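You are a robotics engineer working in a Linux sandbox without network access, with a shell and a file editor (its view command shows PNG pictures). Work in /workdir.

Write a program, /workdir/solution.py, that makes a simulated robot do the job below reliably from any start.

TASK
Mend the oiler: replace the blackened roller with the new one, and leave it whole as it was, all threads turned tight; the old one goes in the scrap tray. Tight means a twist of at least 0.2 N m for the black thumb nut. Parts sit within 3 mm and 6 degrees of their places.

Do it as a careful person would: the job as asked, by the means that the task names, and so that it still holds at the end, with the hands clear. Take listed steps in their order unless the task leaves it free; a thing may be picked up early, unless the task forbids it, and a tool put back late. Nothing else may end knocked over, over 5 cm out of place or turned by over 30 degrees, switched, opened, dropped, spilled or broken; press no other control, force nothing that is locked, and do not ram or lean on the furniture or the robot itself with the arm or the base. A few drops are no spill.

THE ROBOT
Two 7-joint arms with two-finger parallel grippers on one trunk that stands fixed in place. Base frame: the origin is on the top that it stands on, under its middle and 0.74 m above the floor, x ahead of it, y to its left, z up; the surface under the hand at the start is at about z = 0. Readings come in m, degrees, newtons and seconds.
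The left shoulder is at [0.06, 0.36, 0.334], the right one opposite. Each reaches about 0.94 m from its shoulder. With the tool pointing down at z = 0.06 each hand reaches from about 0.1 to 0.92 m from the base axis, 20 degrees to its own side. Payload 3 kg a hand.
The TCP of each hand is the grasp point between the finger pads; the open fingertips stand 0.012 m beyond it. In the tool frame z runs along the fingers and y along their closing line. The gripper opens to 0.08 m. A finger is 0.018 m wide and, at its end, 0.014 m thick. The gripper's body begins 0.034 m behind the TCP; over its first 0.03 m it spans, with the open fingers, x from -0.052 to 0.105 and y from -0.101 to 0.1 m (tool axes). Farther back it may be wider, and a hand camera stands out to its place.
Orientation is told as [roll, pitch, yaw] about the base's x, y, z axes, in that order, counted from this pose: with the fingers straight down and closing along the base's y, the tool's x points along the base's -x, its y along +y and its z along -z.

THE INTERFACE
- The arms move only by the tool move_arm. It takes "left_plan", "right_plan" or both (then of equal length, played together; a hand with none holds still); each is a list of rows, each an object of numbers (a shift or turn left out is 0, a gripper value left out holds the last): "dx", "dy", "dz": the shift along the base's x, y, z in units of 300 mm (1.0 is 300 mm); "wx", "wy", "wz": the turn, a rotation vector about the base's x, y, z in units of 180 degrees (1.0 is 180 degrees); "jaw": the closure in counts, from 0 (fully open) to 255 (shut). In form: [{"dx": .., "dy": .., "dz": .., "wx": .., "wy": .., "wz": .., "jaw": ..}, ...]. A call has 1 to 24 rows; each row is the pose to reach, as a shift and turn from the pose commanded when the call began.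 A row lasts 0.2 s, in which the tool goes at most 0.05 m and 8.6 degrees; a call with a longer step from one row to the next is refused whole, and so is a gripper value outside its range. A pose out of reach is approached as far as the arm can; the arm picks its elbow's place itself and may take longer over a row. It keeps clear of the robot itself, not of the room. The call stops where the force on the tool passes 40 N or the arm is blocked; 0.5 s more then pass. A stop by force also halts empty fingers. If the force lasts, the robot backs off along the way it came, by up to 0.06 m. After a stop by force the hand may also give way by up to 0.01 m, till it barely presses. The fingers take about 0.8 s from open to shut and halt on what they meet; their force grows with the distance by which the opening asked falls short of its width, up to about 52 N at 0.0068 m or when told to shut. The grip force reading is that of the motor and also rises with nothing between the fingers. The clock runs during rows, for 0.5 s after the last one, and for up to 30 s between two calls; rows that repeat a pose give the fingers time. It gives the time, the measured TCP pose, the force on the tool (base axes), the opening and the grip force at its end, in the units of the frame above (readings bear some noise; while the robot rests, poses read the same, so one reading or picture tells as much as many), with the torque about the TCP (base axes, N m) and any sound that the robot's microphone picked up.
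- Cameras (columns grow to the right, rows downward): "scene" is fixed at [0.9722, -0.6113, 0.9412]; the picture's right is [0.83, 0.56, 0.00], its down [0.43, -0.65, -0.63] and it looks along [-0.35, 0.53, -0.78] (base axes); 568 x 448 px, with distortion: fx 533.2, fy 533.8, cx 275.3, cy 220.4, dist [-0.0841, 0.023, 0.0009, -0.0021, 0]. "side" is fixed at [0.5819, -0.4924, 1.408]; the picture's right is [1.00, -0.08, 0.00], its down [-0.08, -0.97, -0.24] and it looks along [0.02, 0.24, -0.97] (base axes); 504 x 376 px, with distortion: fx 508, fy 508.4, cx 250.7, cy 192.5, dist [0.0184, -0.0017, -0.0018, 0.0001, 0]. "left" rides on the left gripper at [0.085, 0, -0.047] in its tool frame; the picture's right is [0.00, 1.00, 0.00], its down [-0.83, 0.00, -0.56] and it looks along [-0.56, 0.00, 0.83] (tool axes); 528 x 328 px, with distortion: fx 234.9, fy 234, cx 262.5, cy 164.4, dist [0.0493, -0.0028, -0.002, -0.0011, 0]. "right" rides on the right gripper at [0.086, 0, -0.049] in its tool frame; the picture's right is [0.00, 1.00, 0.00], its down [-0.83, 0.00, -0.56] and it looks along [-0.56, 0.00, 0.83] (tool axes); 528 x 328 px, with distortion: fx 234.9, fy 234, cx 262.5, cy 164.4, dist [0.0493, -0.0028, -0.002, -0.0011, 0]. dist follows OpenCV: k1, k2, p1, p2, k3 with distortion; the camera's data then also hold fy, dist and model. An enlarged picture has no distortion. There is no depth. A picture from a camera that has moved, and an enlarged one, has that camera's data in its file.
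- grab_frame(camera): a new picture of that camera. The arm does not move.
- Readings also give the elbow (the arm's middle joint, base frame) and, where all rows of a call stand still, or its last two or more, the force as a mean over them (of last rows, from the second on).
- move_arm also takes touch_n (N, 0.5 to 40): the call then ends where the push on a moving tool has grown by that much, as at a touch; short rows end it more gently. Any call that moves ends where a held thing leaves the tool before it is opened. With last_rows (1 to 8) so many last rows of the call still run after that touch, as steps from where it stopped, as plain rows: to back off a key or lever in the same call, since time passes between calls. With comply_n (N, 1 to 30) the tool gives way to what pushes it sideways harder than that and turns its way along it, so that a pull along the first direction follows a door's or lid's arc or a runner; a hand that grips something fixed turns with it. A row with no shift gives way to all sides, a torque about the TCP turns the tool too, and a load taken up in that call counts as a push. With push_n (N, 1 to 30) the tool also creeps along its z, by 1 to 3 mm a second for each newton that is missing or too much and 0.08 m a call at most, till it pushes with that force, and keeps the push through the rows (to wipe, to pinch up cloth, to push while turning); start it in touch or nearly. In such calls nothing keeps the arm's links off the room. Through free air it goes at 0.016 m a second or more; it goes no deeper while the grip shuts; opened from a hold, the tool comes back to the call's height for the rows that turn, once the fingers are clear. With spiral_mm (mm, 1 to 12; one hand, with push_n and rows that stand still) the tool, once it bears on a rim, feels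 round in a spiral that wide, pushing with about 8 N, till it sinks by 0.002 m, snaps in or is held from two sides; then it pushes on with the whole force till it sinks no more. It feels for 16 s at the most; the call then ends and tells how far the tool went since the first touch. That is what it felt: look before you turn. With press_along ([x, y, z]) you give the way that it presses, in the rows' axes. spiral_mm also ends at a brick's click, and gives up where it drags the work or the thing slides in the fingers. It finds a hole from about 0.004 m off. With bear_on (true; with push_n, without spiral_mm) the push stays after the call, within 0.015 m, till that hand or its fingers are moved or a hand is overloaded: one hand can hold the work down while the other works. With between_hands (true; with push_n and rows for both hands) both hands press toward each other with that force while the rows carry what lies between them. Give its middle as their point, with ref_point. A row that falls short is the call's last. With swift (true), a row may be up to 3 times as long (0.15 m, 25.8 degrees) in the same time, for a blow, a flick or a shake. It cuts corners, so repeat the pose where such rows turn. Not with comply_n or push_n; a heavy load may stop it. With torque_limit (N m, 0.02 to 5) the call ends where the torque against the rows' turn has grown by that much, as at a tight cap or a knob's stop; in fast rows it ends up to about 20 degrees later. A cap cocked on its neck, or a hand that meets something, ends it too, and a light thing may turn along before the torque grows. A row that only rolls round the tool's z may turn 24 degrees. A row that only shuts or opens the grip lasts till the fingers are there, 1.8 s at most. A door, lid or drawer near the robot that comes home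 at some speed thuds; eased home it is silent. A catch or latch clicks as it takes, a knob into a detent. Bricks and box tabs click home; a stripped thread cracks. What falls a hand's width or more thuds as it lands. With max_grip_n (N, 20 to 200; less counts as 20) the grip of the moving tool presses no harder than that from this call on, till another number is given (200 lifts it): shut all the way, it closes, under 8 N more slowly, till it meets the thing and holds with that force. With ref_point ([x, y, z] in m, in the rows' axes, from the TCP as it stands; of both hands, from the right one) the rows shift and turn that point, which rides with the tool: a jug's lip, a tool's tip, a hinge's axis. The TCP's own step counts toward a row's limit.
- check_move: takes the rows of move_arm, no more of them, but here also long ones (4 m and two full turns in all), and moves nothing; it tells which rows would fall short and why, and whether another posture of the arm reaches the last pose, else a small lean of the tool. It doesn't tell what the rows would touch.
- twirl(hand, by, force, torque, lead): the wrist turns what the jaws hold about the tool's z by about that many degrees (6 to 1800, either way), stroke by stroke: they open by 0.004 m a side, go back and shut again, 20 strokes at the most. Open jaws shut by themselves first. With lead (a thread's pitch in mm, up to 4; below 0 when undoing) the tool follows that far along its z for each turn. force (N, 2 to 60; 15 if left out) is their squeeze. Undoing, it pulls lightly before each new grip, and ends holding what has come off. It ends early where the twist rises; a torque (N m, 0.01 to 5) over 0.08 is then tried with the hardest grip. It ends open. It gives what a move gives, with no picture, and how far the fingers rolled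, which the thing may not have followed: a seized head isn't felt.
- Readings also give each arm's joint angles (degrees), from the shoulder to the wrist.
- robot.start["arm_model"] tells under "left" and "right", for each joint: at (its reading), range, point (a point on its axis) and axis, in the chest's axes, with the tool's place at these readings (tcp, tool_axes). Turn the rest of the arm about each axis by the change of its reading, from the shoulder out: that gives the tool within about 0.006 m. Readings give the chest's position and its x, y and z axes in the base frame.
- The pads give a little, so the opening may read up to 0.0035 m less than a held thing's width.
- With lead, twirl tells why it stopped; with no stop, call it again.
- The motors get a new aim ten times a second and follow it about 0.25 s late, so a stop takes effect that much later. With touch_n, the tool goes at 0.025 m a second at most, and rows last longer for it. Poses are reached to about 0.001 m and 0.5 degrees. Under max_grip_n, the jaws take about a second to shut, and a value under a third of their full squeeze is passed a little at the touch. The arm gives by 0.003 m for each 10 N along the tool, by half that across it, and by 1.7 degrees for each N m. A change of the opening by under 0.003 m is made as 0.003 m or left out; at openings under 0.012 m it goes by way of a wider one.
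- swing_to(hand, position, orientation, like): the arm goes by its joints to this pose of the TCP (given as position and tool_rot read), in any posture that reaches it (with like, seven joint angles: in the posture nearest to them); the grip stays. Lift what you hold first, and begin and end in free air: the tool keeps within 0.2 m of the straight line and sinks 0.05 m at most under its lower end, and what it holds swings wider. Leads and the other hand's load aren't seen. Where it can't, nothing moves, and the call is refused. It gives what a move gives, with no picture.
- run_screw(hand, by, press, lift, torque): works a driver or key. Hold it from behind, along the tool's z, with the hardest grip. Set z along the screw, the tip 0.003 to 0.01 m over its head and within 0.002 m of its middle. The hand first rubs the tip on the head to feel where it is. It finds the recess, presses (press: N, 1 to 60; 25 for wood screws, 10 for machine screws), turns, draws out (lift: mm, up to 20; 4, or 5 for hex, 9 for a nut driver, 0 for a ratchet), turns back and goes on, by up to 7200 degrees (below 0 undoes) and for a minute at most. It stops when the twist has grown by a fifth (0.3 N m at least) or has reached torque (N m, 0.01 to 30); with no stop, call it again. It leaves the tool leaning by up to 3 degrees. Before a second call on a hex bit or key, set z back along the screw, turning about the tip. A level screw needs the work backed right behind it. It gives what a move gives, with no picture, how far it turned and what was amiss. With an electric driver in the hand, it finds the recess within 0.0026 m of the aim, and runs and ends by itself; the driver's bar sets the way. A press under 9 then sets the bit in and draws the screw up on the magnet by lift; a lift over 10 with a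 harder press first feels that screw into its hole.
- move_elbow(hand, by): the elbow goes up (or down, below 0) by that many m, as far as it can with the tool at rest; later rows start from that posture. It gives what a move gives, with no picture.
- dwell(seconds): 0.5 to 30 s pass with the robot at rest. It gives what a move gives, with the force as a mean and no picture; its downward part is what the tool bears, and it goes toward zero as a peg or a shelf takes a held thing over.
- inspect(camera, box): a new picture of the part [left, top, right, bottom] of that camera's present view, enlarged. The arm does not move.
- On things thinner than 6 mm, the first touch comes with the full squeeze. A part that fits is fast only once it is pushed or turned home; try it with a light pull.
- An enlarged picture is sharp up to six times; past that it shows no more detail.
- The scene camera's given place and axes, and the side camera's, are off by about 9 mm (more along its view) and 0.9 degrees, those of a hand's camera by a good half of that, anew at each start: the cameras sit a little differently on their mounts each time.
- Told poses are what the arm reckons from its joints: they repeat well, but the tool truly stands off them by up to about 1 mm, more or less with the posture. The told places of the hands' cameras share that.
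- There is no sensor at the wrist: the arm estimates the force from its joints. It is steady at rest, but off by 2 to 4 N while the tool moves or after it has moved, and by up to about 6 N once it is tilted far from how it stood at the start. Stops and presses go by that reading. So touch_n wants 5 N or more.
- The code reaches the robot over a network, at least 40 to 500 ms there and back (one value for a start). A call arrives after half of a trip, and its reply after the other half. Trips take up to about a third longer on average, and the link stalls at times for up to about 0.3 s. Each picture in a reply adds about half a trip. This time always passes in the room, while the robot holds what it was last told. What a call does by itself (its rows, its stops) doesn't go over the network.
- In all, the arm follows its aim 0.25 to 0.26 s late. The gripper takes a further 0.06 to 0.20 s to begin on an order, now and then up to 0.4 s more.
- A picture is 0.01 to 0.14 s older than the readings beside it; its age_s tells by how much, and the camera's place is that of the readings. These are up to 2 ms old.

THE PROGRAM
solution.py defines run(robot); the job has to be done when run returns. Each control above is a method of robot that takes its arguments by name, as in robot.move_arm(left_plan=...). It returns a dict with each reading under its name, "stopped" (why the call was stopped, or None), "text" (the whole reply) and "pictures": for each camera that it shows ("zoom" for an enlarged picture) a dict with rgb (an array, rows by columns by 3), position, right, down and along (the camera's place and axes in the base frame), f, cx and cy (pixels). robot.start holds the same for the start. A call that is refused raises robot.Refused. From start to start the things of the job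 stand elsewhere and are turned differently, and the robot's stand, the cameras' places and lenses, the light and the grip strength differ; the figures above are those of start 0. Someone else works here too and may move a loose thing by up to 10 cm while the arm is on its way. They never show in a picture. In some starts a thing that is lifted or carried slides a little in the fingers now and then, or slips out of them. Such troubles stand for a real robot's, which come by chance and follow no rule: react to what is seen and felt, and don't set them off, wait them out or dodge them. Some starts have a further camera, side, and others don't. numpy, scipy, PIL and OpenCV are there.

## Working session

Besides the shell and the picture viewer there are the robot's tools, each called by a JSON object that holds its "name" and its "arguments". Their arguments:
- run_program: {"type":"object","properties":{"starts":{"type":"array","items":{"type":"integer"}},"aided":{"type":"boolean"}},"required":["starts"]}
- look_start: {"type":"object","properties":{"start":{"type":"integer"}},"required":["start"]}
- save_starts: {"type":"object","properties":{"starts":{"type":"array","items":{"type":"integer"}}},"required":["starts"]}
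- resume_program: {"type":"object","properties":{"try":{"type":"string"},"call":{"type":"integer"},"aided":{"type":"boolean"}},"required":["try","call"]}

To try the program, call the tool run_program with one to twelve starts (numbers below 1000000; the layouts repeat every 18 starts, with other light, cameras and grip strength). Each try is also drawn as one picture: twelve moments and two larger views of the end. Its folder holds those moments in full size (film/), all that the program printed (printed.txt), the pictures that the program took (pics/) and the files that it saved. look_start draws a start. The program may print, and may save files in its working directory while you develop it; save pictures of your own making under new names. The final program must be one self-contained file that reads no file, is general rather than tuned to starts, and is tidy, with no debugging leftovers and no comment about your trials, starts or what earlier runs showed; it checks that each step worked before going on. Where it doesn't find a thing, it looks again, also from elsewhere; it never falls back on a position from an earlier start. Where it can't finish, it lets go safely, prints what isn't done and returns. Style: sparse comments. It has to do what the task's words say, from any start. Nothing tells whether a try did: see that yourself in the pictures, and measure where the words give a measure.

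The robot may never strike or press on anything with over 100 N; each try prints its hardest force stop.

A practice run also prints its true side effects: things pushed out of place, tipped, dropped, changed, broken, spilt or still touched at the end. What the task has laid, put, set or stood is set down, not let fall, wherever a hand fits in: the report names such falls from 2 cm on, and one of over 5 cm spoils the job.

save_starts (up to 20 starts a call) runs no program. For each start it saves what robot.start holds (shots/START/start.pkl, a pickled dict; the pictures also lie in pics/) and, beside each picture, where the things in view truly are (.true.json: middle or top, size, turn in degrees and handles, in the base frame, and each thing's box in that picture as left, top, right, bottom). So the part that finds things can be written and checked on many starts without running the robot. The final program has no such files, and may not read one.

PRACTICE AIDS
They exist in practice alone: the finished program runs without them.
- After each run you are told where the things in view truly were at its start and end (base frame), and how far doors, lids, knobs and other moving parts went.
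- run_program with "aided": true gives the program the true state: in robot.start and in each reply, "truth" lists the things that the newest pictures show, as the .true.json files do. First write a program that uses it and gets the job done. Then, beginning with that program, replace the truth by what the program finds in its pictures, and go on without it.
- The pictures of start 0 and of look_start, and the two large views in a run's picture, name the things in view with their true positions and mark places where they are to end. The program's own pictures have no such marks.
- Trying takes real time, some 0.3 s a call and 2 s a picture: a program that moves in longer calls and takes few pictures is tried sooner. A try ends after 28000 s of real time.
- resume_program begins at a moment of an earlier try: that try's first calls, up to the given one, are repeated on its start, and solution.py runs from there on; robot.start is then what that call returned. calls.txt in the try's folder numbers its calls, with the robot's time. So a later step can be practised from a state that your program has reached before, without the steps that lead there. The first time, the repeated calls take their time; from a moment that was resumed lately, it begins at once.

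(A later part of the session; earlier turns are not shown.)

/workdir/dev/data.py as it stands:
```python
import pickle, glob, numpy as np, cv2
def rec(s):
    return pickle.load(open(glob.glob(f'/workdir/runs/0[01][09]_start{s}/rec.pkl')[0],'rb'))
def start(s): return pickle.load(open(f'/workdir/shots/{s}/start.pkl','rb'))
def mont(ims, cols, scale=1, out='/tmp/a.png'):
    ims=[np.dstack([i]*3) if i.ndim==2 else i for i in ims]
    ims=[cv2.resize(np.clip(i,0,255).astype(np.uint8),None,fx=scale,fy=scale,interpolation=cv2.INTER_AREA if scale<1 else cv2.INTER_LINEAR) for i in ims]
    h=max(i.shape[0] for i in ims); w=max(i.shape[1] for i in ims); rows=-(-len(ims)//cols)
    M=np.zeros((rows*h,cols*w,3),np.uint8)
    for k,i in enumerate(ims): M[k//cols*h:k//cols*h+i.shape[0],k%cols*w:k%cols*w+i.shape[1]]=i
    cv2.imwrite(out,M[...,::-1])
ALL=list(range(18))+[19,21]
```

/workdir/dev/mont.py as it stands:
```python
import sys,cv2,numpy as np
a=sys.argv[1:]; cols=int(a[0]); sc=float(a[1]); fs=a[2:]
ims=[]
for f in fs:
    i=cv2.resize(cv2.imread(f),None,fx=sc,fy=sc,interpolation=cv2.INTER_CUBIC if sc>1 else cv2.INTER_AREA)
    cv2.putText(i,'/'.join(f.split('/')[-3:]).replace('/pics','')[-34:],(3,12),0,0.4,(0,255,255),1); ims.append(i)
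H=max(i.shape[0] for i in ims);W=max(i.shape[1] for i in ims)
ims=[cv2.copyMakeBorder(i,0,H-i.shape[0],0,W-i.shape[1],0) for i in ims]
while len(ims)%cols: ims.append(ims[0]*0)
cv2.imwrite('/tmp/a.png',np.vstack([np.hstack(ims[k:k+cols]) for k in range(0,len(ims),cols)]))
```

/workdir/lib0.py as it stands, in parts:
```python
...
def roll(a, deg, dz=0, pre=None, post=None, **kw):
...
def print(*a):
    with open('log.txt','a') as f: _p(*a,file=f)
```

View /tmp/a.png

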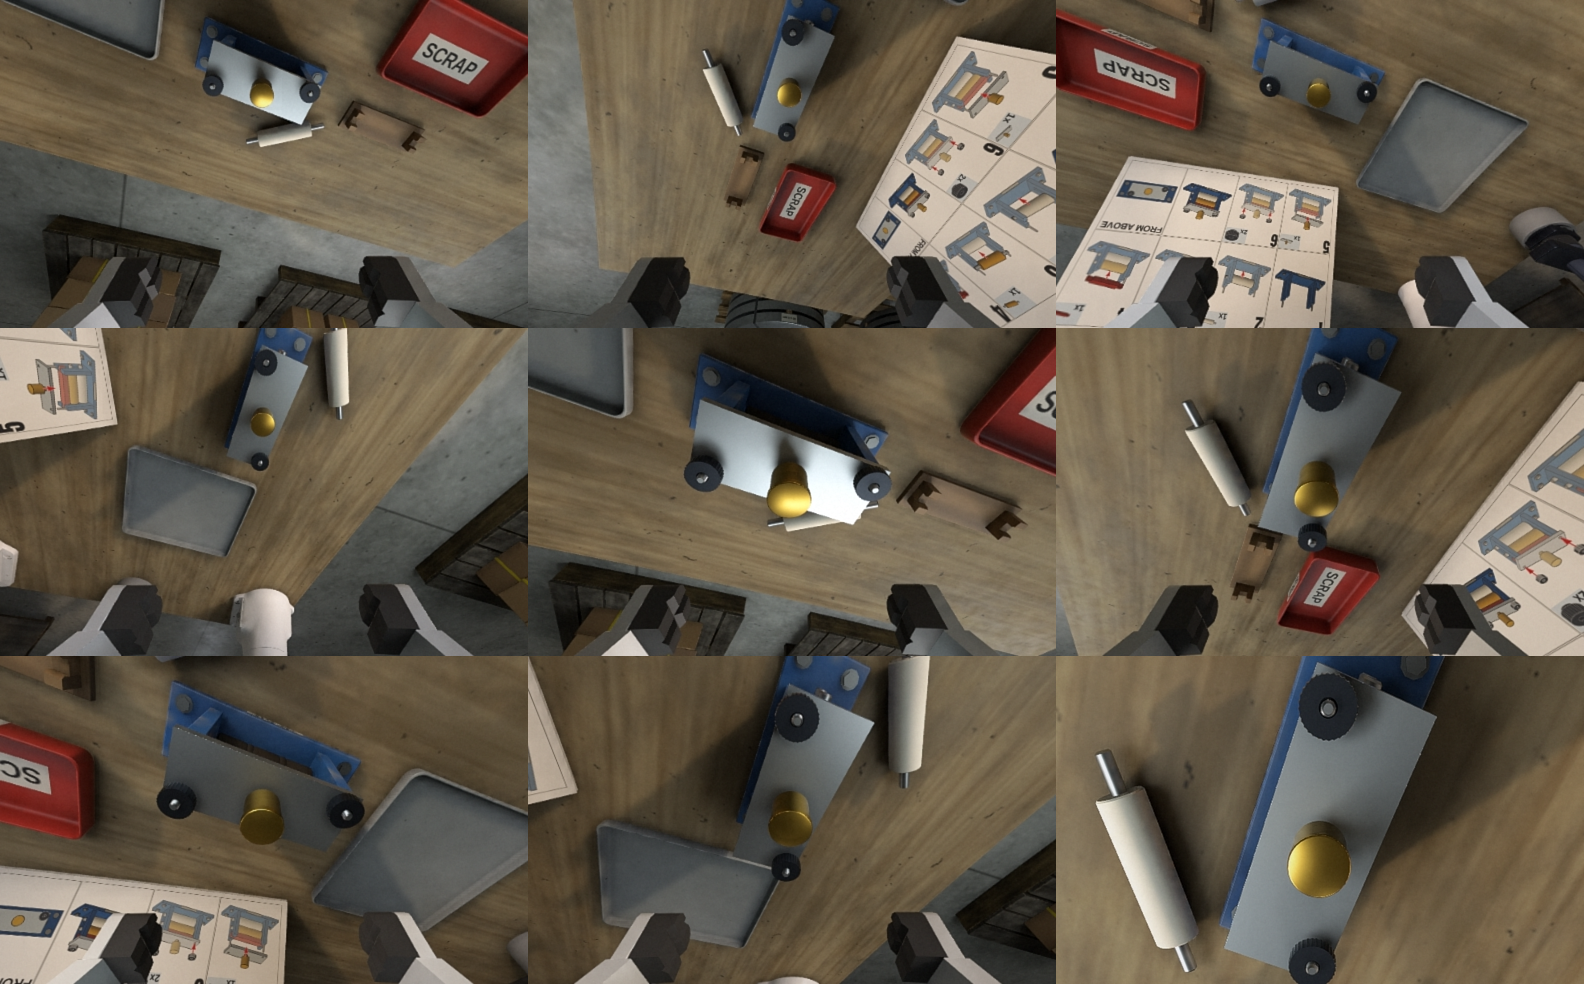

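```bash
cd /workdir; ls runs/006_start0/pics | grep png | tr '\n' ' '; cd runs/006_start0/pics; python /workdir/dev/mont.py 3 1 096*.png 117*.png 132*.png $(ls 1[678]*zoom*.png | head -6)
```

```text
000_left.png 000_right.png 000_scene.png 000_side.png 034_right.png 044_right.png 077_right.png 086_right.png 092_right.png 094_right.png 096_right.png 106_right.png 108_right.png 111_right.png 113_right.png 117_right.png 126_right.png 129_right.png 132_right.png 141_right.png 146_right.png 147_zoom.png 150_right.png 159_right.png 160_zoom.png 163_right.png 164_zoom.png 167_right.png 168_zoom.png 173_right.png 174_zoom.png 178_right.png 179_zoom.png 183_right.png 184_zoom.png 
```

View /tmp/a.png

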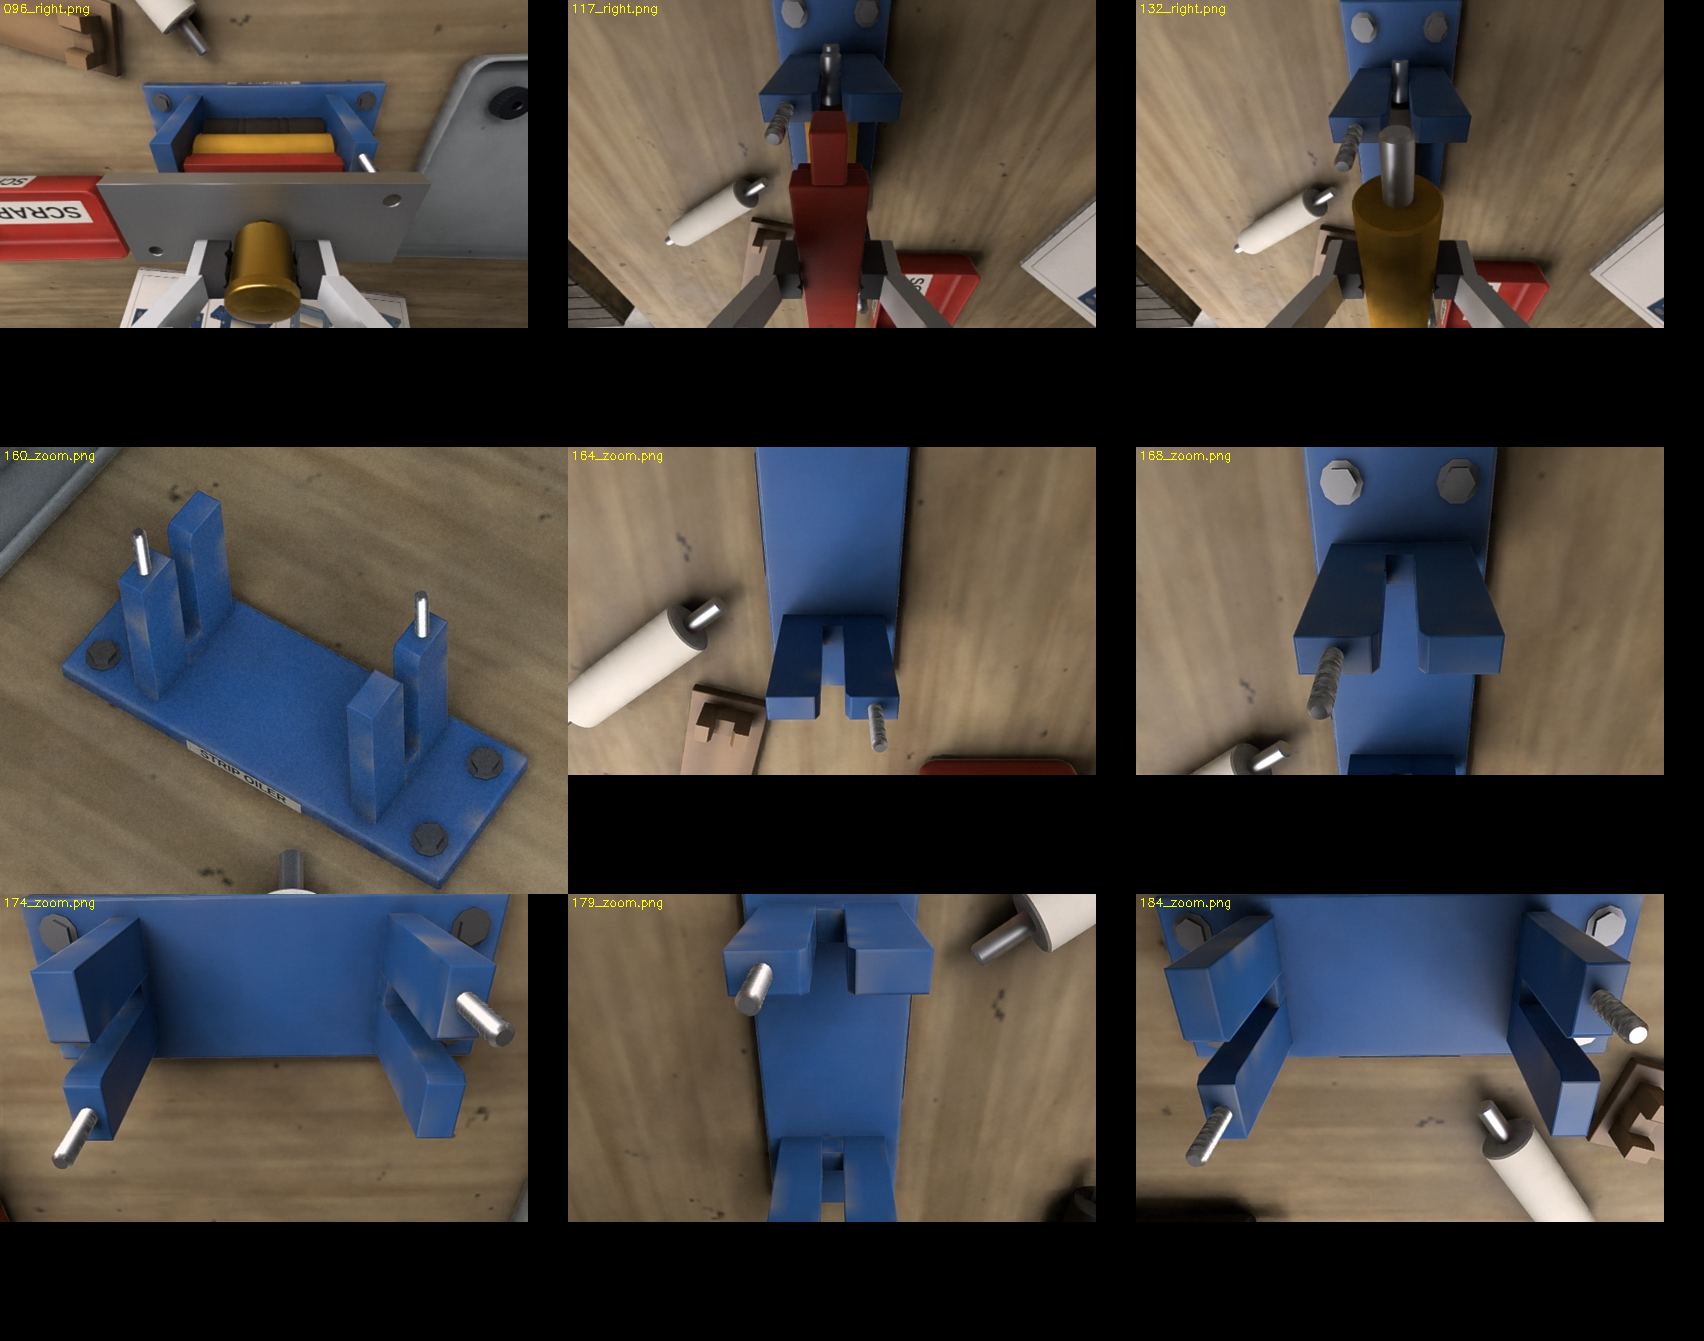

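```bash
mkdir -p /workdir/src; cd /workdir; cat > src/a_core.py <<'E'
"""Mends the strip oiler: takes it apart, swaps the lower roller and builds it up again."""
import cv2
import numpy as np
from scipy.spatial.transform import Rotation

DOWN = np.diag([-1.0, 1.0, -1.0])
UP = np.array([0.0, 0.0, 1.0])


class Trouble(Exception):
    pass


# ---------------------------------------------------------------- geometry

def frame(place=(0, 0, 0), yaw=0.0):
    pose = np.eye(4)
    pose[:3, :3] = Rotation.from_euler('z', yaw, degrees=True).as_matrix()
    pose[:len(place), 3] = place
    return pose


def motion(step):
    """Pose from a shift (m) and a rotation vector (rad)."""
    pose = frame(step[:3])
    pose[:3, :3] = Rotation.from_rotvec(step[3:]).as_matrix()
    return pose


def apply(pose, points):
    return np.asarray(points, float) @ pose[:3, :3].T + pose[:3, 3]


def yaw_of(pose):
    return np.degrees(np.arctan2(pose[1, 0], pose[0, 0]))


def tilt_of(pose):
    return np.degrees(np.arccos(np.clip(pose[2, 2], -1, 1)))


def wrap(angle, period=360):
    return (angle + period / 2) % period - period / 2


def lattice(*axes):
    return np.stack(np.meshgrid(*axes, indexing='ij'), -1).reshape(-1, len(axes))


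inverse = np.linalg.inv
norm = np.linalg.norm


class Prism:
    """A convex outline drawn out along one axis, with sample points on its edges."""

    def __init__(self, outline, low, high, axis=2, solid=True):
        count = len(outline)
        side = np.roll(outline, -1, 0) - outline
        outward = np.c_[side[:, 1], -side[:, 0]] / norm(side, axis=1)[:, None]
        self.normals = np.vstack([np.insert(outward, axis, 0, 1), -np.eye(3)[axis], np.eye(3)[axis]])
        self.offsets = np.r_[(outward * outline).sum(1), -low, high]
        self.solid = solid
        foot, head = np.insert(outline, axis, low, 1), np.insert(outline, axis, high, 1)
        self.corners = np.vstack([foot, head])
        samples = []
        for i in range(count):
            for a, b, face in ((foot[i], foot[(i + 1) % count], count), (head[i], head[(i + 1) % count], count + 1),
                               (foot[i], head[i], (i - 1) % count)):
                n = int(np.ceil(norm(b - a) / 0.002))
                samples += [(*(a + (b - a) * (k + 0.5) / n), *(b - a) / norm(b - a), i, face) for k in range(n)]
        samples = np.array(samples)
        self.points, self.tangents, self.faces = samples[:, :3], samples[:, 3:6], samples[:, 6:].astype(int)
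        self.sharp = self.normals[self.faces].prod(1).sum(1) < 0.5

    def edges(self, eye):
        facing = (self.normals @ eye > self.offsets)[self.faces]
        seen = facing.any(1) & (self.sharp | ~facing.all(1))
        return np.c_[self.points, self.tangents][seen]

    def hides(self, points, eye):
        gap = self.offsets - 0.0003 - points @ self.normals.T
        rate = (eye - points) @ self.normals.T
        cross = gap / np.where(rate == 0, 1e-12, rate)
        return self.solid & (np.where(rate < 0, cross, 0).max(1).clip(0) < np.where(rate >= 0, cross, 1).min(1))


def box(x0, x1, y0, y1, z0, z1):
    return Prism(np.array([[x0, y0], [x1, y0], [x1, y1], [x0, y1]], float), z0, z1)


def cylinder(centre, radius, low, high, axis=2, solid=True):
    angles = np.linspace(0, 2 * np.pi, 36 if radius > 0.008 else 16, endpoint=False)
    return Prism(np.add(centre, radius * np.c_[np.cos(angles), np.sin(angles)]), low, high, axis, solid)


def contour(shape, eye):
    """The points of a shape's edges that are seen from the eye, and their directions."""
    edges = np.vstack([prism.edges(eye) for prism in shape])
    for prism in shape:
        edges = edges[~prism.hides(edges[:, :3], eye)]
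    return edges[:, :3], edges[:, 3:]
E
cat > src/c_view.py <<'E'


# ---------------------------------------------------------------- pictures

class View:
    """A picture with its camera; the mount is the correction of the camera's told place."""

    def __init__(self, picture, mount=np.eye(4)):
        self.rgb = np.asarray(picture['rgb'], np.float32)
        self.smooth = cv2.GaussianBlur(self.rgb, (0, 0), 0.7)
        self.told = frame(picture['position'])
        self.told[:3, :3] = np.array([picture['right'], picture['down'], picture['along']]).T
        self.mount = mount
        self.focal = np.array([picture['f'], picture.get('fy', picture['f'])])
        self.centre = np.array([picture['cx'], picture['cy']])
        self.dist = picture.get('dist', np.zeros(5))
        self.usable = np.zeros(self.rgb.shape[:2], np.uint8)
        self.usable[2:-2, 2:-2] = 1

    @property
    def pose(self):
        return self.told @ self.mount

    def project(self, points, nudge=np.eye(4)):
        local = apply(inverse(self.pose @ nudge), points)
        x, y = np.moveaxis(local[..., :2] / np.maximum(local[..., 2:], 1e-3), -1, 0).clip(-3, 3)
        k1, k2, p1, p2 = self.dist[:4]
        r = x * x + y * y
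        gain = 1 + k1 * r.clip(0, 2) + k2 * r.clip(0, 2) ** 2
        bent = np.stack([x * gain + 2 * p1 * x * y + p2 * (r + 2 * x * x),
                         y * gain + 2 * p2 * x * y + p1 * (r + 2 * y * y)], -1)
        return bent * self.focal + self.centre

    def mask_fingers(self, hand, opening):
        for side in (-1, 1):
            for profile in (((0, -0.013), (0.016, -0.013), (0.029, 0.025), (0, 0.025)),
                            ((0, 0.025), (0.029, 0.025), (0.029, 0.04), (0, 0.04))):
                corners = [(x, side * (opening / 2 + y), z) for x in (-0.012, 0.012) for y, z in profile]
                hull = cv2.convexHull(self.project(apply(hand, corners)).astype(np.int32))
                cv2.fillConvexPoly(self.usable, hull, 0)
                cv2.polylines(self.usable, [hull], True, 0, 5)

    @staticmethod
    def sample(image, pixels, how=cv2.INTER_LINEAR):
        return cv2.remap(image, pixels.astype(np.float32), None, how)

    def shows(self, pixels):
        return self.sample(self.usable, pixels, cv2.INTER_NEAREST) > 0


class Probe:
    """The contrast of a picture across the edges of a shape, within some pixels of where they should be."""

    def __init__(self, view, shape, pose, reach):
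        points, tangents = contour(shape, apply(inverse(pose), view.pose[:3, 3]))
        pixels = view.project(apply(pose, points))
        along = view.project(apply(pose, points + 1e-4 * tangents)) - pixels
        along /= norm(along, axis=1)[:, None] + 1e-12
        keep = view.shows(pixels[None])[0]
        if not keep.any():
            keep[0] = True
        self.view, self.points, self.pixels, along = view, points[keep], pixels[keep], along[keep]
        self.across = along[:, ::-1] * [1, -1]
        self.steps = np.arange(-reach - 1, reach + 1.1, 0.5)
        line = self.pixels[:, None] + self.steps[:, None] * self.across[:, None]
        colour = sum(view.sample(view.smooth, line + k * along[:, None]) for k in (-1.5, 0, 1.5)) / 3
        slope = norm(np.gradient(colour, 0.5, axis=1), axis=2) * 100 / (colour.mean(2) + 40)
        self.contrast = slope * view.shows(line)

    def shift(self, pose, nudge=np.eye(4)):
        return ((self.view.project(apply(pose, self.points), nudge) - self.pixels) * self.across).sum(1)

    def peaks(self):
        """Offset and weight of the best edge along each search line."""
        c = self.contrast
        left, middle, right = c[:, :-2], c[:, 1:-1], c[:, 2:]
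        steps = self.steps[1:-1]
        merit = ((middle > left) & (middle >= right)) * middle / (middle + 8) * np.exp(-(steps / steps[-1]) ** 2)
        rows, best = np.arange(len(c)), merit.argmax(1)
        left, middle, right = left[rows, best], middle[rows, best], right[rows, best]
        offset = steps[best] + (0.25 * (left - right) / np.minimum(left - 2 * middle + right, -1e-6)).clip(-0.25, 0.25)
        return offset, (merit.max(1) > 0) * middle ** 2 / (middle ** 2 + 16)

    def support(self):
        offset, weight = self.peaks()
        return float(np.mean(weight * np.exp(-offset ** 2 / 2))) if len(offset) >= 12 else 0.0


def derivative(function, spread):
    return np.array([function(step) - function(-step) for step in np.diag(spread) * 0.01]).T * 50


def solve(residual, weight, spread, scale):
    """Robust least squares; spread is the expected size of each unknown."""
    slope, start = derivative(residual, spread), residual(np.zeros(len(spread)))
    step = np.zeros(len(spread))
    for _ in range(8):
        trust = weight / (1 + ((start + slope @ step) / scale) ** 2)
        step = -np.linalg.solve(slope.T @ (slope * trust[:, None]) + np.eye(len(step)), slope.T @ (trust * start))
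    return step * spread


def spread_of(shift, turn):
    return np.r_[np.broadcast_to(shift, 3), np.radians(np.broadcast_to(turn, 3))]


def search(view, shape, pose, spread):
    """The pose within the spread at which the shape's edges meet the most contrast."""
    draws = np.random.default_rng(0).uniform(-1, 1, (2500, 6))
    for size in (1, 0.35):
        probe = Probe(view, shape, pose, 40)
        slope = derivative(lambda step: probe.shift(pose @ motion(step)), spread * size)
        blur = max(1.0, 0.1 * np.median(norm(slope, axis=1)))
        merit = cv2.GaussianBlur(probe.contrast / (probe.contrast + 8), (0, 1), 2 * blur)
        cells = (2 * (draws @ slope.T - probe.steps[0])).round().astype(int).clip(0, len(probe.steps) - 1)
        best = merit[np.arange(len(merit)), cells].mean(1).argmax()
        pose = pose @ motion(draws[best] * spread * size)
    return pose


def fit(view, shape, pose, spread):
    """The pose of a shape near a guess, and the share of its edges that the picture bears out."""
    pose = search(view, shape, pose, spread)
    for reach in (4, 2.5, 2):
        probe = Probe(view, shape, pose, reach)
        offset, weight = probe.peaks()
        pose = pose @ motion(solve(lambda step: probe.shift(pose @ motion(step)) - offset, weight, spread, reach / 4))
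    return pose, Probe(view, shape, pose, 2).support()


def calibrate(views, shape, guesses):
    """Joint fit of a standing shape's pose and the mount of the hand camera that saw it."""
    pose, mount = frame(guesses[0][:2, 3], yaw_of(guesses[0])), views[0].mount
    spread = np.r_[spread_of((0.02, 0.02, 0), (0, 0, 5)), spread_of(0.01, 2)]
    for reach in (2, 3, 3, 2, 2):
        probes = [Probe(view, shape, guess, reach) for view, guess in zip(views, guesses)]
        offset, weight = np.hstack([probe.peaks() for probe in probes])

        def residual(step):
            moved, nudge = pose @ motion(step[:6]), motion(step[6:])
            return np.hstack([probe.shift(moved, nudge) for probe in probes]) - offset

        step = solve(residual, weight, spread, reach / 3)
        pose, mount = pose @ motion(step[:6]), mount @ motion(step[6:])
        guesses = [pose] * len(views)
        for view in views:
            view.mount = mount
    return pose, mount, np.median([Probe(view, shape, pose, 2).support() for view in views])
E
cat > src/b_parts.py <<'E'


STUDS = np.array([[-0.057, -0.018], [0.057, 0.018]])
BASE = [box(-0.095, 0.095, -0.035, 0.035, 0, 0.008)]
POSTS = [box(x, x + 0.014, y, y + 0.0235, 0.008, 0.092) for x in (-0.064, 0.05) for y in (-0.029, 0.0055)]
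TOP = [box(-0.07, 0.07, -0.028, 0.028, 0.092, 0.1), cylinder((0, 0), 0.014, 0.1, 0.138)] + [cylinder(s, 0.0123, 0.1, 0.114) for s in STUDS]
WHOLE = BASE + POSTS + TOP
E
cat > dev/vis.py <<'E'
import sys; sys.path.insert(0,'/workdir/dev')
from data import *
import glob as _g
for _f in sorted(_g.glob('/workdir/src/[a-z]_*.py')): exec(compile(open(_f).read(),_f,'exec'))
def hand_of(read,h):
    P=frame(read[h+'_position']); P[:3,:3]=Rotation.from_euler('xyz',read[h+'_tool_rot'],degrees=True).as_matrix(); return P
def mkview(r,mount=np.eye(4)):
    v=View(r['pic'],mount); h=r['hand']; v.hand=hand_of(r['read'],h); v.mask_fingers(v.hand,r['read'][h+'_opening']); return v
def draw(v,items,S=2,crop=None):
    im=cv2.resize(v.rgb*(0.6+0.4*v.usable[...,None]),None,fx=S,fy=S,interpolation=cv2.INTER_CUBIC).clip(0,255).astype(np.uint8); allp=[]
    for shape,pose in items:
        p,_=contour(shape,apply(inverse(pose),v.pose[:3,3])); q=((v.project(apply(pose,p))+0.5)*S-0.5).round().astype(int); allp.append(q)
        for u,w in q:
            if 0<=u<im.shape[1] and 0<=w<im.shape[0]: im[w,u]=(0,255,0); im[w,max(u-1,0)]=(0,255,0)
    if crop:
        c=np.vstack(allp); c=(c.min(0).clip(0)+np.minimum(c.max(0),im.shape[1::-1]))//2; x=int(np.clip(c[0]-crop[0]//2,0,max(0,im.shape[1]-crop[0]))); y=int(np.clip(c[1]-crop[1]//2,0,max(0,im.shape[0]-crop[1])))
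        im=im[y:y+crop[1],x:x+crop[0]]
    return im
def true_of(R,name):
    return next(t for r in R for t in r['truth'] if t['name']==name and 'centre' in t)
def fmt(P): return np.r_[P[:3,3]*1000,Rotation.from_matrix(P[:3,:3]).as_euler('xyz',degrees=True)].round(2).tolist()
E
cat > dev/t_cal.py <<'E'
from vis import *
import time
M={}
for s in ALL:
    R=rec(s); t=true_of(R,'oiler bridge'); O=frame(t['centre'][:2],t['yaw'])
    V=[mkview(r) for r in R if r['tag'][:-1] in('high','low')]
    t0=time.time()
    G=[fit(v,WHOLE,O,spread_of((0.012,0.012,0.006),(0,0,3))) for v in V]
    P,m,q=calibrate(V,WHOLE,[g[0] for g in G])
    M[s]=(P,m)
    P1,m1,_=calibrate([mkview(r) for r in R if r['tag'][:-1] in('low',)],WHOLE,[g[0] for g in G[4:]]) 
    c=lambda m:(inverse(V[0].hand)@V[0].told@m)[:3,3]*1000
    print(s,np.round([g[1] for g in G],2),fmt(inverse(O)@P)[:2],fmt(inverse(O)@P)[5],fmt(m),round(q,2),'lowonly',(c(m1)-c(m)).round(1),round(time.time()-t0,1))
    if s==7: mont([draw(v,[(WHOLE,P)],3,(800,600)) for v in V[4:]],2)
pickle.dump(M,open('/workdir/dev/cal.pkl','wb'))
E
cd dev; python t_cal.py
```

```text
0 [0.7  0.74 0.67 0.73 0.59 0.58 0.63 0.65] [-0.32, -0.21] 3.88 [-5.06, -0.94, -7.87, -0.27, 1.62, -3.19] 0.66 lowonly [1.6 8.9 1.1] 1.9
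1 [0.69 0.71 0.72 0.72 0.61 0.65 0.61 0.65] [-0.97, 0.18] 11.46 [-18.05, -7.1, -2.47, -1.24, 6.39, -9.7] 0.66 lowonly [1.7 1.1 1.4] 1.9
2 [0.71 0.73 0.69 0.74 0.59 0.62 0.64 0.64] [-0.34, -0.1] -4.64 [3.9, 2.51, -14.37, -0.49, -2.73, 3.49] 0.67 lowonly [-0.6 -4.7 -0.6] 1.8
3 [0.7  0.75 0.69 0.72 0.62 0.6  0.66 0.61] [-0.21, 0.22] 11.2 [-17.88, 1.85, -3.32, -0.59, 5.83, -9.6] 0.65 lowonly [0.8 8.2 0.8] 1.6
4 [0.71 0.76 0.68 0.74 0.61 0.58 0.65 0.63] [-0.38, -0.48] 13.75 [-17.87, 1.92, 1.42, -0.66, 8.13, -11.77] 0.65 lowonly [-1.  23.4  0.4] 1.6
5 [0.72 0.72 0.69 0.72 0.65 0.57 0.63 0.63] [-0.59, 0.09] 2.8 [-5.45, 5.42, 2.39, 0.02, 1.75, -2.6] 0.66 lowonly [-0.2 -3.  -0.4] 1.7
6 [0.69 0.72 0.7  0.68 0.64 0.62 0.65 0.61] [0.13, 0.94] -4.46 [4.41, -0.15, -3.42, -0.41, -2.41, 3.28] 0.65 lowonly [ -0.7 -11.3  -0.8] 1.8
7 [0.69 0.74 0.68 0.74 0.6  0.57 0.59 0.65] [0.11, -0.88] 1.59 [-0.4, -2.27, 3.34, 0.23, 0.53, -1.07] 0.65 lowonly [1.7 5.1 1. ] 1.7
8 [0.71 0.7  0.66 0.72 0.65 0.55 0.71 0.61] [-0.29, -0.31] -4.08 [3.14, -3.09, 6.77, -0.26, -1.17, 3.1] 0.65 lowonly [-0.1 -1.  -0.1] 1.7
9 [0.7  0.72 0.66 0.7  0.65 0.57 0.69 0.65] [0.5, -0.18] 7.97 [-13.51, -0.87, -0.44, -0.92, 4.71, -6.58] 0.66 lowonly [ 1.  16.5  1.5] 1.7
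10 [0.67 0.68 0.65 0.67 0.56 0.55 0.58 0.59] [0.55, -0.29] -2.79 [-2.6, 0.01, 9.57, -0.32, -1.24, 1.85] 0.61 lowonly [ 0.6 13.9 -0.2] 1.7
11 [0.6  0.61 0.6  0.63 0.55 0.48 0.56 0.53] [-0.39, -0.3] 8.78 [-11.0, 2.49, 2.27, -0.89, 4.83, -7.39] 0.57 lowonly [-0.7  9.1 -0.2] 1.8
12 [0.68 0.77 0.65 0.76 0.61 0.56 0.67 0.6 ] [-0.22, -0.14] 5.48 [-6.11, 6.76, -3.39, -0.56, 3.18, -5.4] 0.66 lowonly [2.3 8.7 1.7] 1.5
13 [0.63 0.68 0.63 0.67 0.58 0.52 0.58 0.56] [0.42, 0.29] -6.07 [9.03, 1.76, -0.23, -0.45, -2.5, 4.92] 0.59 lowonly [1.1 2.4 0.4] 1.6
14 [0.75 0.69 0.73 0.68 0.59 0.58 0.6  0.64] [0.27, -0.49] 8.2 [-14.7, 4.8, 3.93, -0.75, 3.98, -6.34] 0.65 lowonly [0.8 3.8 0.8] 1.6
15 [0.68 0.74 0.64 0.74 0.61 0.55 0.59 0.61] [0.41, 1.27] -7.9 [11.38, -2.15, 10.94, -0.42, -4.21, 6.22] 0.62 lowonly [ 0.7 -2.6  0.6] 1.6
16 [0.66 0.68 0.66 0.71 0.63 0.57 0.64 0.6 ] [-0.56, 0.03] 3.72 [-3.2, -0.78, -8.11, -0.29, 2.63, -3.41] 0.64 lowonly [ 0.6 10.2 -0. ] 1.7
17 [0.62 0.72 0.61 0.7  0.57 0.52 0.59 0.55] [0.7, -0.51] 12.81 [-14.88, 6.64, -1.41, -1.38, 7.23, -10.9] 0.59 lowonly [0.1 7.8 0.5] 1.7
19 [0.59 0.68 0.63 0.7  0.56 0.52 0.5  0.54] [-1.06, -0.22] 8.58 [-12.16, 3.63, 7.07, -0.22, 5.12, -6.9] 0.57 lowonly [ 1.1 -4.7 -0.1] 1.5
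21 [0.6  0.63 0.61 0.62 0.56 0.55 0.52 0.55] [-0.52, 1.27] -3.27 [9.45, -8.11, -9.08, -0.3, -1.36, 2.66] 0.57 lowonly [  0.2 -13.5   0.6] 1.7
```

View /tmp/a.png

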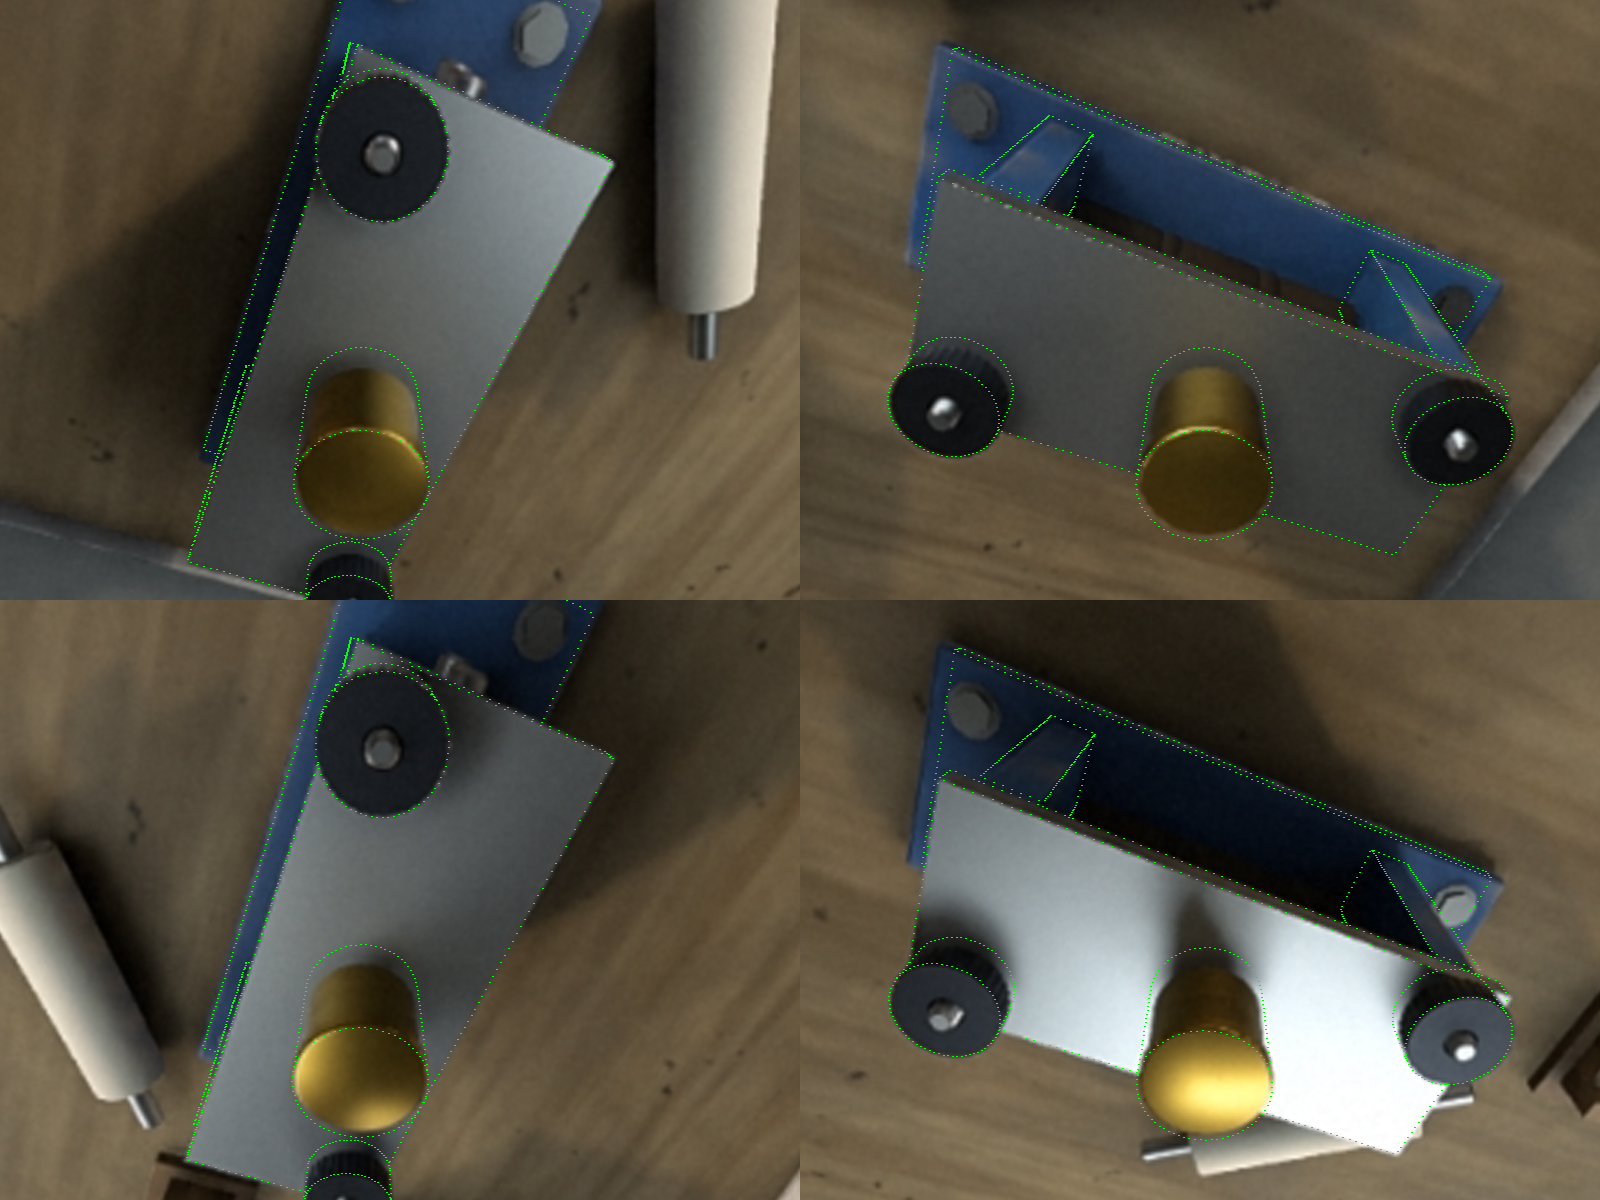

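```bash
cd /workdir/dev; cat > t_dims.py <<'E'
from vis import *
def whole(d):
    return ([box(-d['bx'],d['bx'],-d['by'],d['by'],0,d['bz'])]+[box(*sorted((sx*d['p0'],sx*d['p1'])),*sorted((sy*.0055,sy*d['py'])),d['bz'],0.092) for sx in(-1,1) for sy in(-1,1)]
      +[box(-d['tx'],d['tx'],-d['ty'],d['ty'],0.092,0.1),cylinder((0,0),d['cr'],0.1,d['cz']),cylinder((0,0),d['cR'],d['cz'],d['ct'])]+[cylinder(s,d['nr'],d['n0'],d['n1']) for s in STUDS]+[cylinder(s,0.003,d['n1'],d['st']) for s in STUDS])
d=dict(bx=.1,by=.035,bz=.01,p0=.05,p1=.064,py=.028,tx=.07,ty=.028,cr=.012,cz=.132,cR=.014,ct=.138,nr=.012,n0=.104,n1=.114,st=.118)
S=[0,2,5,7,8,12,14,16]; D={}
for s in S:
    R=rec(s); t=true_of(R,'oiler bridge'); O=frame(t['centre'][:2],t['yaw']); W=whole(d)
    V=[mkview(r) for r in R if r['tag'][-1]!='z' and r['tag'] not in('held2','held3','roller2')]
    V=[v for v in V if v.shows(v.project(apply(O,[[[.06,0,.1],[-.06,0,.1]]]))).all()]
    G=[fit(v,W,O,spread_of((0.012,0.012,0.006),(0,0,3))) for v in V]
    V=[v for v,g in zip(V,G) if g[1]>.4]; G=[g[0] for g in G if g[1]>.4]
    P,m,q=calibrate(V,W,G); D[s]=(V,P); print(s,len(V),fmt(inverse(O)@P),fmt(m),q)
def score(d):
    W=whole(d); tot=0
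    for V,P in D.values():
        for v in V[4:8]:
            p=Probe(v,W,P,2); c=p.contrast[:,len(p.steps)//2]; tot+=(c/(c+8)-.3).sum()
    return tot
for k in d:
    xs=np.arange(-4,5)*(0.0003 if k not in('cz','n0','bz','st') else 0.001)
    sc=np.array([score({**d,k:d[k]+x}) for x in xs]); d[k]=round(d[k]+xs[sc.argmax()],4); print(k,d[k],(sc-sc.max()).round())
E
time python t_dims.py
```

```text
0 9 [-0.31, -0.19, 0.0, 0.0, 0.0, 0.11] [0.89, -1.26, -7.45, -0.21, -0.51, -0.03] 0.7282808694984381
2 8 [-0.3, -0.09, 0.0, 0.0, 0.0, -0.06] [-3.12, 2.41, -14.02, -0.39, -0.24, -0.23] 0.7535673117102761
5 8 [-0.57, 0.09, 0.0, 0.0, 0.0, 7.49] [-11.85, 5.89, 3.08, -0.17, 4.33, -6.44] 0.7446674536876474
7 8 [0.14, -0.93, 0.0, 0.0, 0.0, 5.31] [-6.19, -2.3, 3.91, 0.12, 2.67, -4.1] 0.7440970672843767
8 8 [-0.28, -0.32, 0.0, 0.0, 0.0, -1.06] [-1.15, -3.18, 7.01, -0.19, 0.45, 0.66] 0.734070048712543
12 8 [-0.21, -0.19, 0.0, 0.0, 0.0, 8.55] [-10.5, 6.9, -2.56, -0.74, 4.87, -7.85] 0.759222544641581
14 10 [0.25, -0.46, 0.0, 0.0, 0.0, -0.1] [-2.87, 3.5, 3.58, -0.53, -0.69, 0.37] 0.7123255367512513
16 8 [-0.58, 0.0, 0.0, 0.0, 0.0, -2.31] [6.43, -0.7, -7.58, -0.19, -0.8, 1.71] 0.7132281867517825
bx 0.0994 [ -28.   -3.    0.  -11.  -37.  -58. -108. -168. -218.]
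by 0.0359 [-719. -620. -561. -442. -279. -131.  -37.    0.  -18.]
bz 0.009 [ -91.  -41.  -47.    0.  -15.  -14.  -91. -158. -300.]
p0 0.0506 [-331. -284. -222. -138.  -90.  -30.    0.   -1.  -29.]
p1 0.0631 [ -12.    0.  -21.  -80. -191. -312. -343. -361. -383.]
py 0.028 [-742. -512. -287.   -8.    0.  -74. -254. -509. -871.]
tx 0.07 [-536. -285. -109.  -14.    0.  -23. -178. -410. -601.]
ty 0.0283 [-1497.  -895.  -441.  -146.    -5.     0.  -506.  -971. -1504.]
cr 0.0123 [-198. -184. -159.  -36.  -17.    0.   -1.   -7.  -27.]
cz 0.135 [-267. -253. -216. -183. -140. -119.  -64.    0.   -4.]
cR 0.0134 [ -62.  -32.    0.  -13. -103. -267. -445. -581. -689.]
ct 0.1368 [   0.   -1.  -44.  -98. -164. -235. -310. -380. -419.]
nr 0.012 [-2365. -1924. -1602.   -68.     0.  -116.  -403.  -880. -1492.]
n0 0.104 [-367. -336. -188.  -99.    0.  -33.  -94. -296. -430.]
n1 0.114 [-171.  -93.  -37.   -3.    0.  -18.  -60. -129. -229.]
st 0.117 [ -83.  -76.  -68.    0.  -18.  -24. -157. -168. -220.]
real	0m51.612s
user	1m0.095s
sys	0m1.227s
```

```bash
cd /workdir/dev; cat > ../src/b_parts.py <<'E'


STUDS = np.array([[-0.057, -0.018], [0.057, 0.018]])
BASE = [box(-0.1, 0.1, -0.036, 0.036, 0, 0.0095)]
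POSTS = [box(x, x + 0.013, y, y + 0.0225, 0.0095, 0.092) for x in (-0.0635, 0.0505) for y in (-0.028, 0.0055)]
TOP = [box(-0.07, 0.07, -0.028, 0.028, 0.092, 0.1), cylinder((0, 0), 0.012, 0.1, 0.134), cylinder((0, 0), 0.0135, 0.134, 0.137)] + [cylinder(s, 0.012, 0.104, 0.114) for s in STUDS]
WHOLE = BASE + POSTS + TOP
E
cat > t_cal.py <<'E'
from vis import *
M={}
for s in ALL:
    R=rec(s); t=true_of(R,'oiler bridge'); O=frame(t['centre'][:2],t['yaw'])
    V=[mkview(r) for r in R if r['tag'][:-1] in('high','low')]
    G=[fit(v,WHOLE,O,spread_of((0.015,0.015,0.012),(0,0,3))) for v in V]
    P,m,q=calibrate(V,WHOLE,[g[0] for g in G])
    # remove the yaw gauge with the true yaw
    e=wrap(yaw_of(P)-t['yaw'],180); v=V[0]; Z=v.hand@frame((0,0),-e)@inverse(v.hand)
    m=inverse(v.told)@Z@v.told@m; P=Z@P
    M[s]=(P,m); print(s,np.round([g[1] for g in G],2),fmt(inverse(O)@P)[:2],fmt(m),round(q,2))
pickle.dump(M,open('/workdir/dev/cal.pkl','wb'))
E
python t_cal.py | tail -8
cat > t_map.py <<'E'
from vis import *
M=pickle.load(open('cal.pkl','rb')); ims=[]
for s in (11,21,17):
    R=rec(s); P,m=M[s]; V=[mkview(r,m) for r in R if r['tag'][:-1]=='high']
    t=true_of(R,'wooden roller rest')['centre']
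    g=np.stack(np.meshgrid(t[0]+np.arange(-.2,.2,.002),t[1]-np.arange(-.2,.2,.002),[0]),-1)[:,:,0]
    V.sort(key=lambda v:-v.shows(v.project(g))[70:130,70:130].mean())
    for v in V[:2]:
        px=v.project(g); im=v.sample(v.rgb,px)*v.shows(px)[...,None]
        L=np.log(cv2.GaussianBlur(im,(0,0),1.5)+4); u=L[...,0]-L[...,1]; w=L[...,2]-L[...,1]; ok=v.shows(px)
        l=cv2.GaussianBlur(np.log(im+10).mean(2),(0,0),1); e=np.hypot(*np.gradient(l))
        ims+=[im,128+(u-np.median(u[ok]))*1000,128+(w-np.median(w[ok]))*1000,e*2500]
mont(ims,8,1)
E
python t_map.py
```

```text
12 [0.82 0.87 0.79 0.85 0.79 0.71 0.84 0.76] [-0.15, -0.11] [1.93, 6.59, -2.93, -0.31, 0.06, -0.75] 0.81
13 [0.77 0.78 0.73 0.77 0.71 0.68 0.73 0.69] [0.4, 0.26] [-0.16, 1.54, 0.0, -0.17, 0.91, -0.01] 0.74
14 [0.85 0.78 0.83 0.81 0.72 0.72 0.75 0.78] [-0.09, -0.33] [-3.06, 3.6, 3.44, -0.47, -0.65, 0.27] 0.78
15 [0.81 0.86 0.78 0.85 0.78 0.74 0.8  0.81] [-0.12, 1.28] [-0.27, -2.91, 10.84, -0.14, 0.22, -0.28] 0.78
16 [0.79 0.83 0.78 0.83 0.74 0.73 0.78 0.75] [-0.62, 0.01] [2.89, -0.55, -7.65, -0.08, 0.45, -0.19] 0.77
17 [0.78 0.82 0.75 0.81 0.69 0.67 0.75 0.73] [0.8, -1.16] [3.28, 5.83, -1.56, -0.56, 0.08, -0.14] 0.75
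19 [0.72 0.78 0.74 0.8  0.76 0.64 0.72 0.68] [-1.16, -0.22] [-0.19, 3.31, 7.05, 0.24, 0.31, 0.04] 0.74
21 [0.72 0.73 0.73 0.75 0.71 0.66 0.68 0.69] [-0.72, 1.3] [3.55, -8.13, -8.81, -0.09, 0.61, -0.13] 0.71
```

View /tmp/a.png

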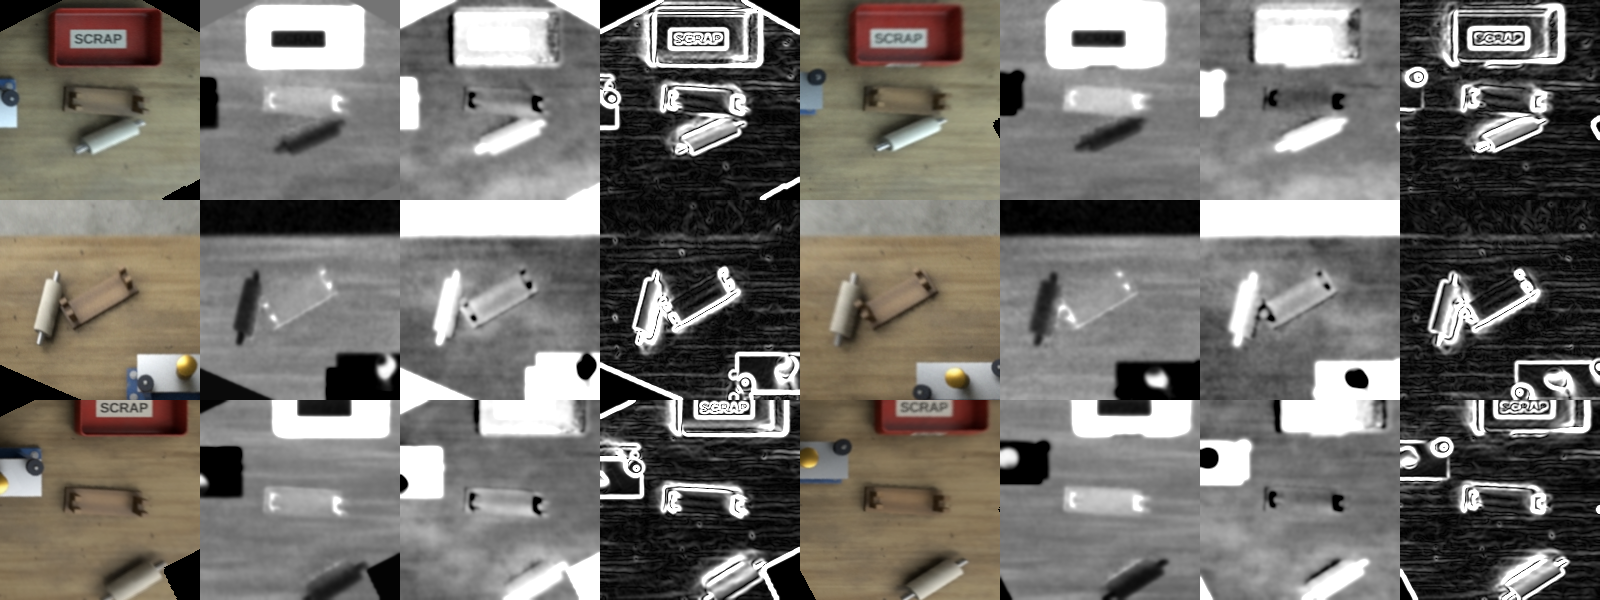

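```bash
cd /workdir/dev; cat > t_col.py <<'E'
from vis import *
def L(f): return np.log(cv2.GaussianBlur(cv2.imread(f)[...,::-1].astype(np.float32),(0,0),1.5)+4)
def c(l): return np.stack([l[...,0]-l[...,1],l[...,2]-l[...,1],l[...,1]],-1)
d='/workdir/runs/006_start0/pics/'
w=np.array([.16,-.24,4.52])
for f,pts in (('096_right.png',dict(yellow=(260,143),wick=(260,163),black=(260,126),blue=(260,100),nut=(500,100),tray=(480,150),steel=(330,200))),('117_right.png',dict(wick=(262,220),wick2=(262,300),ten=(260,150))),('132_right.png',dict(y=(262,250),y2=(262,310),yend=(240,200),ax=(262,170),blue=(215,100)))):
    m=c(L(d+f))
    for k,(x,y) in pts.items(): print(f,k,(m[y,x]-w).round(2))
E
python t_col.py; cd ../runs/007_start0/pics; python /workdir/dev/mont.py 4 0.75 139* 143* 147* 153* 155* 158* 172* 174* 192* 194* 197* 199* 203* 212* 214* 217* 2>&1 | tail -1;  python /workdir/dev/mont.py 4 0.75 {139,143,147,153,155,158,172,174,192,194,197,199,203,212,214,217}_right.png
```

```text
096_right.png yellow [ 0.15 -0.78  0.48]
096_right.png wick [ 0.84  0.01 -0.57]
096_right.png black [ 0.01  0.09 -0.76]
096_right.png blue [-0.59  0.69 -0.25]
096_right.png nut [-0.2   0.36 -1.16]
096_right.png tray [-0.17  0.26  0.19]
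096_right.png steel [-0.15  0.24 -0.12]
117_right.png wick [ 0.91 -0.07 -1.6 ]
117_right.png wick2 [ 0.74  0.1  -0.63]
117_right.png ten [ 0.85  0.02 -1.06]
132_right.png y [ 0.19 -0.87 -0.93]
132_right.png y2 [ 0.15 -0.7  -0.34]
132_right.png yend [ 0.24 -1.12 -1.01]
132_right.png ax [-0.11  0.17 -0.57]
132_right.png blue [-0.36  0.52 -0.76]
```

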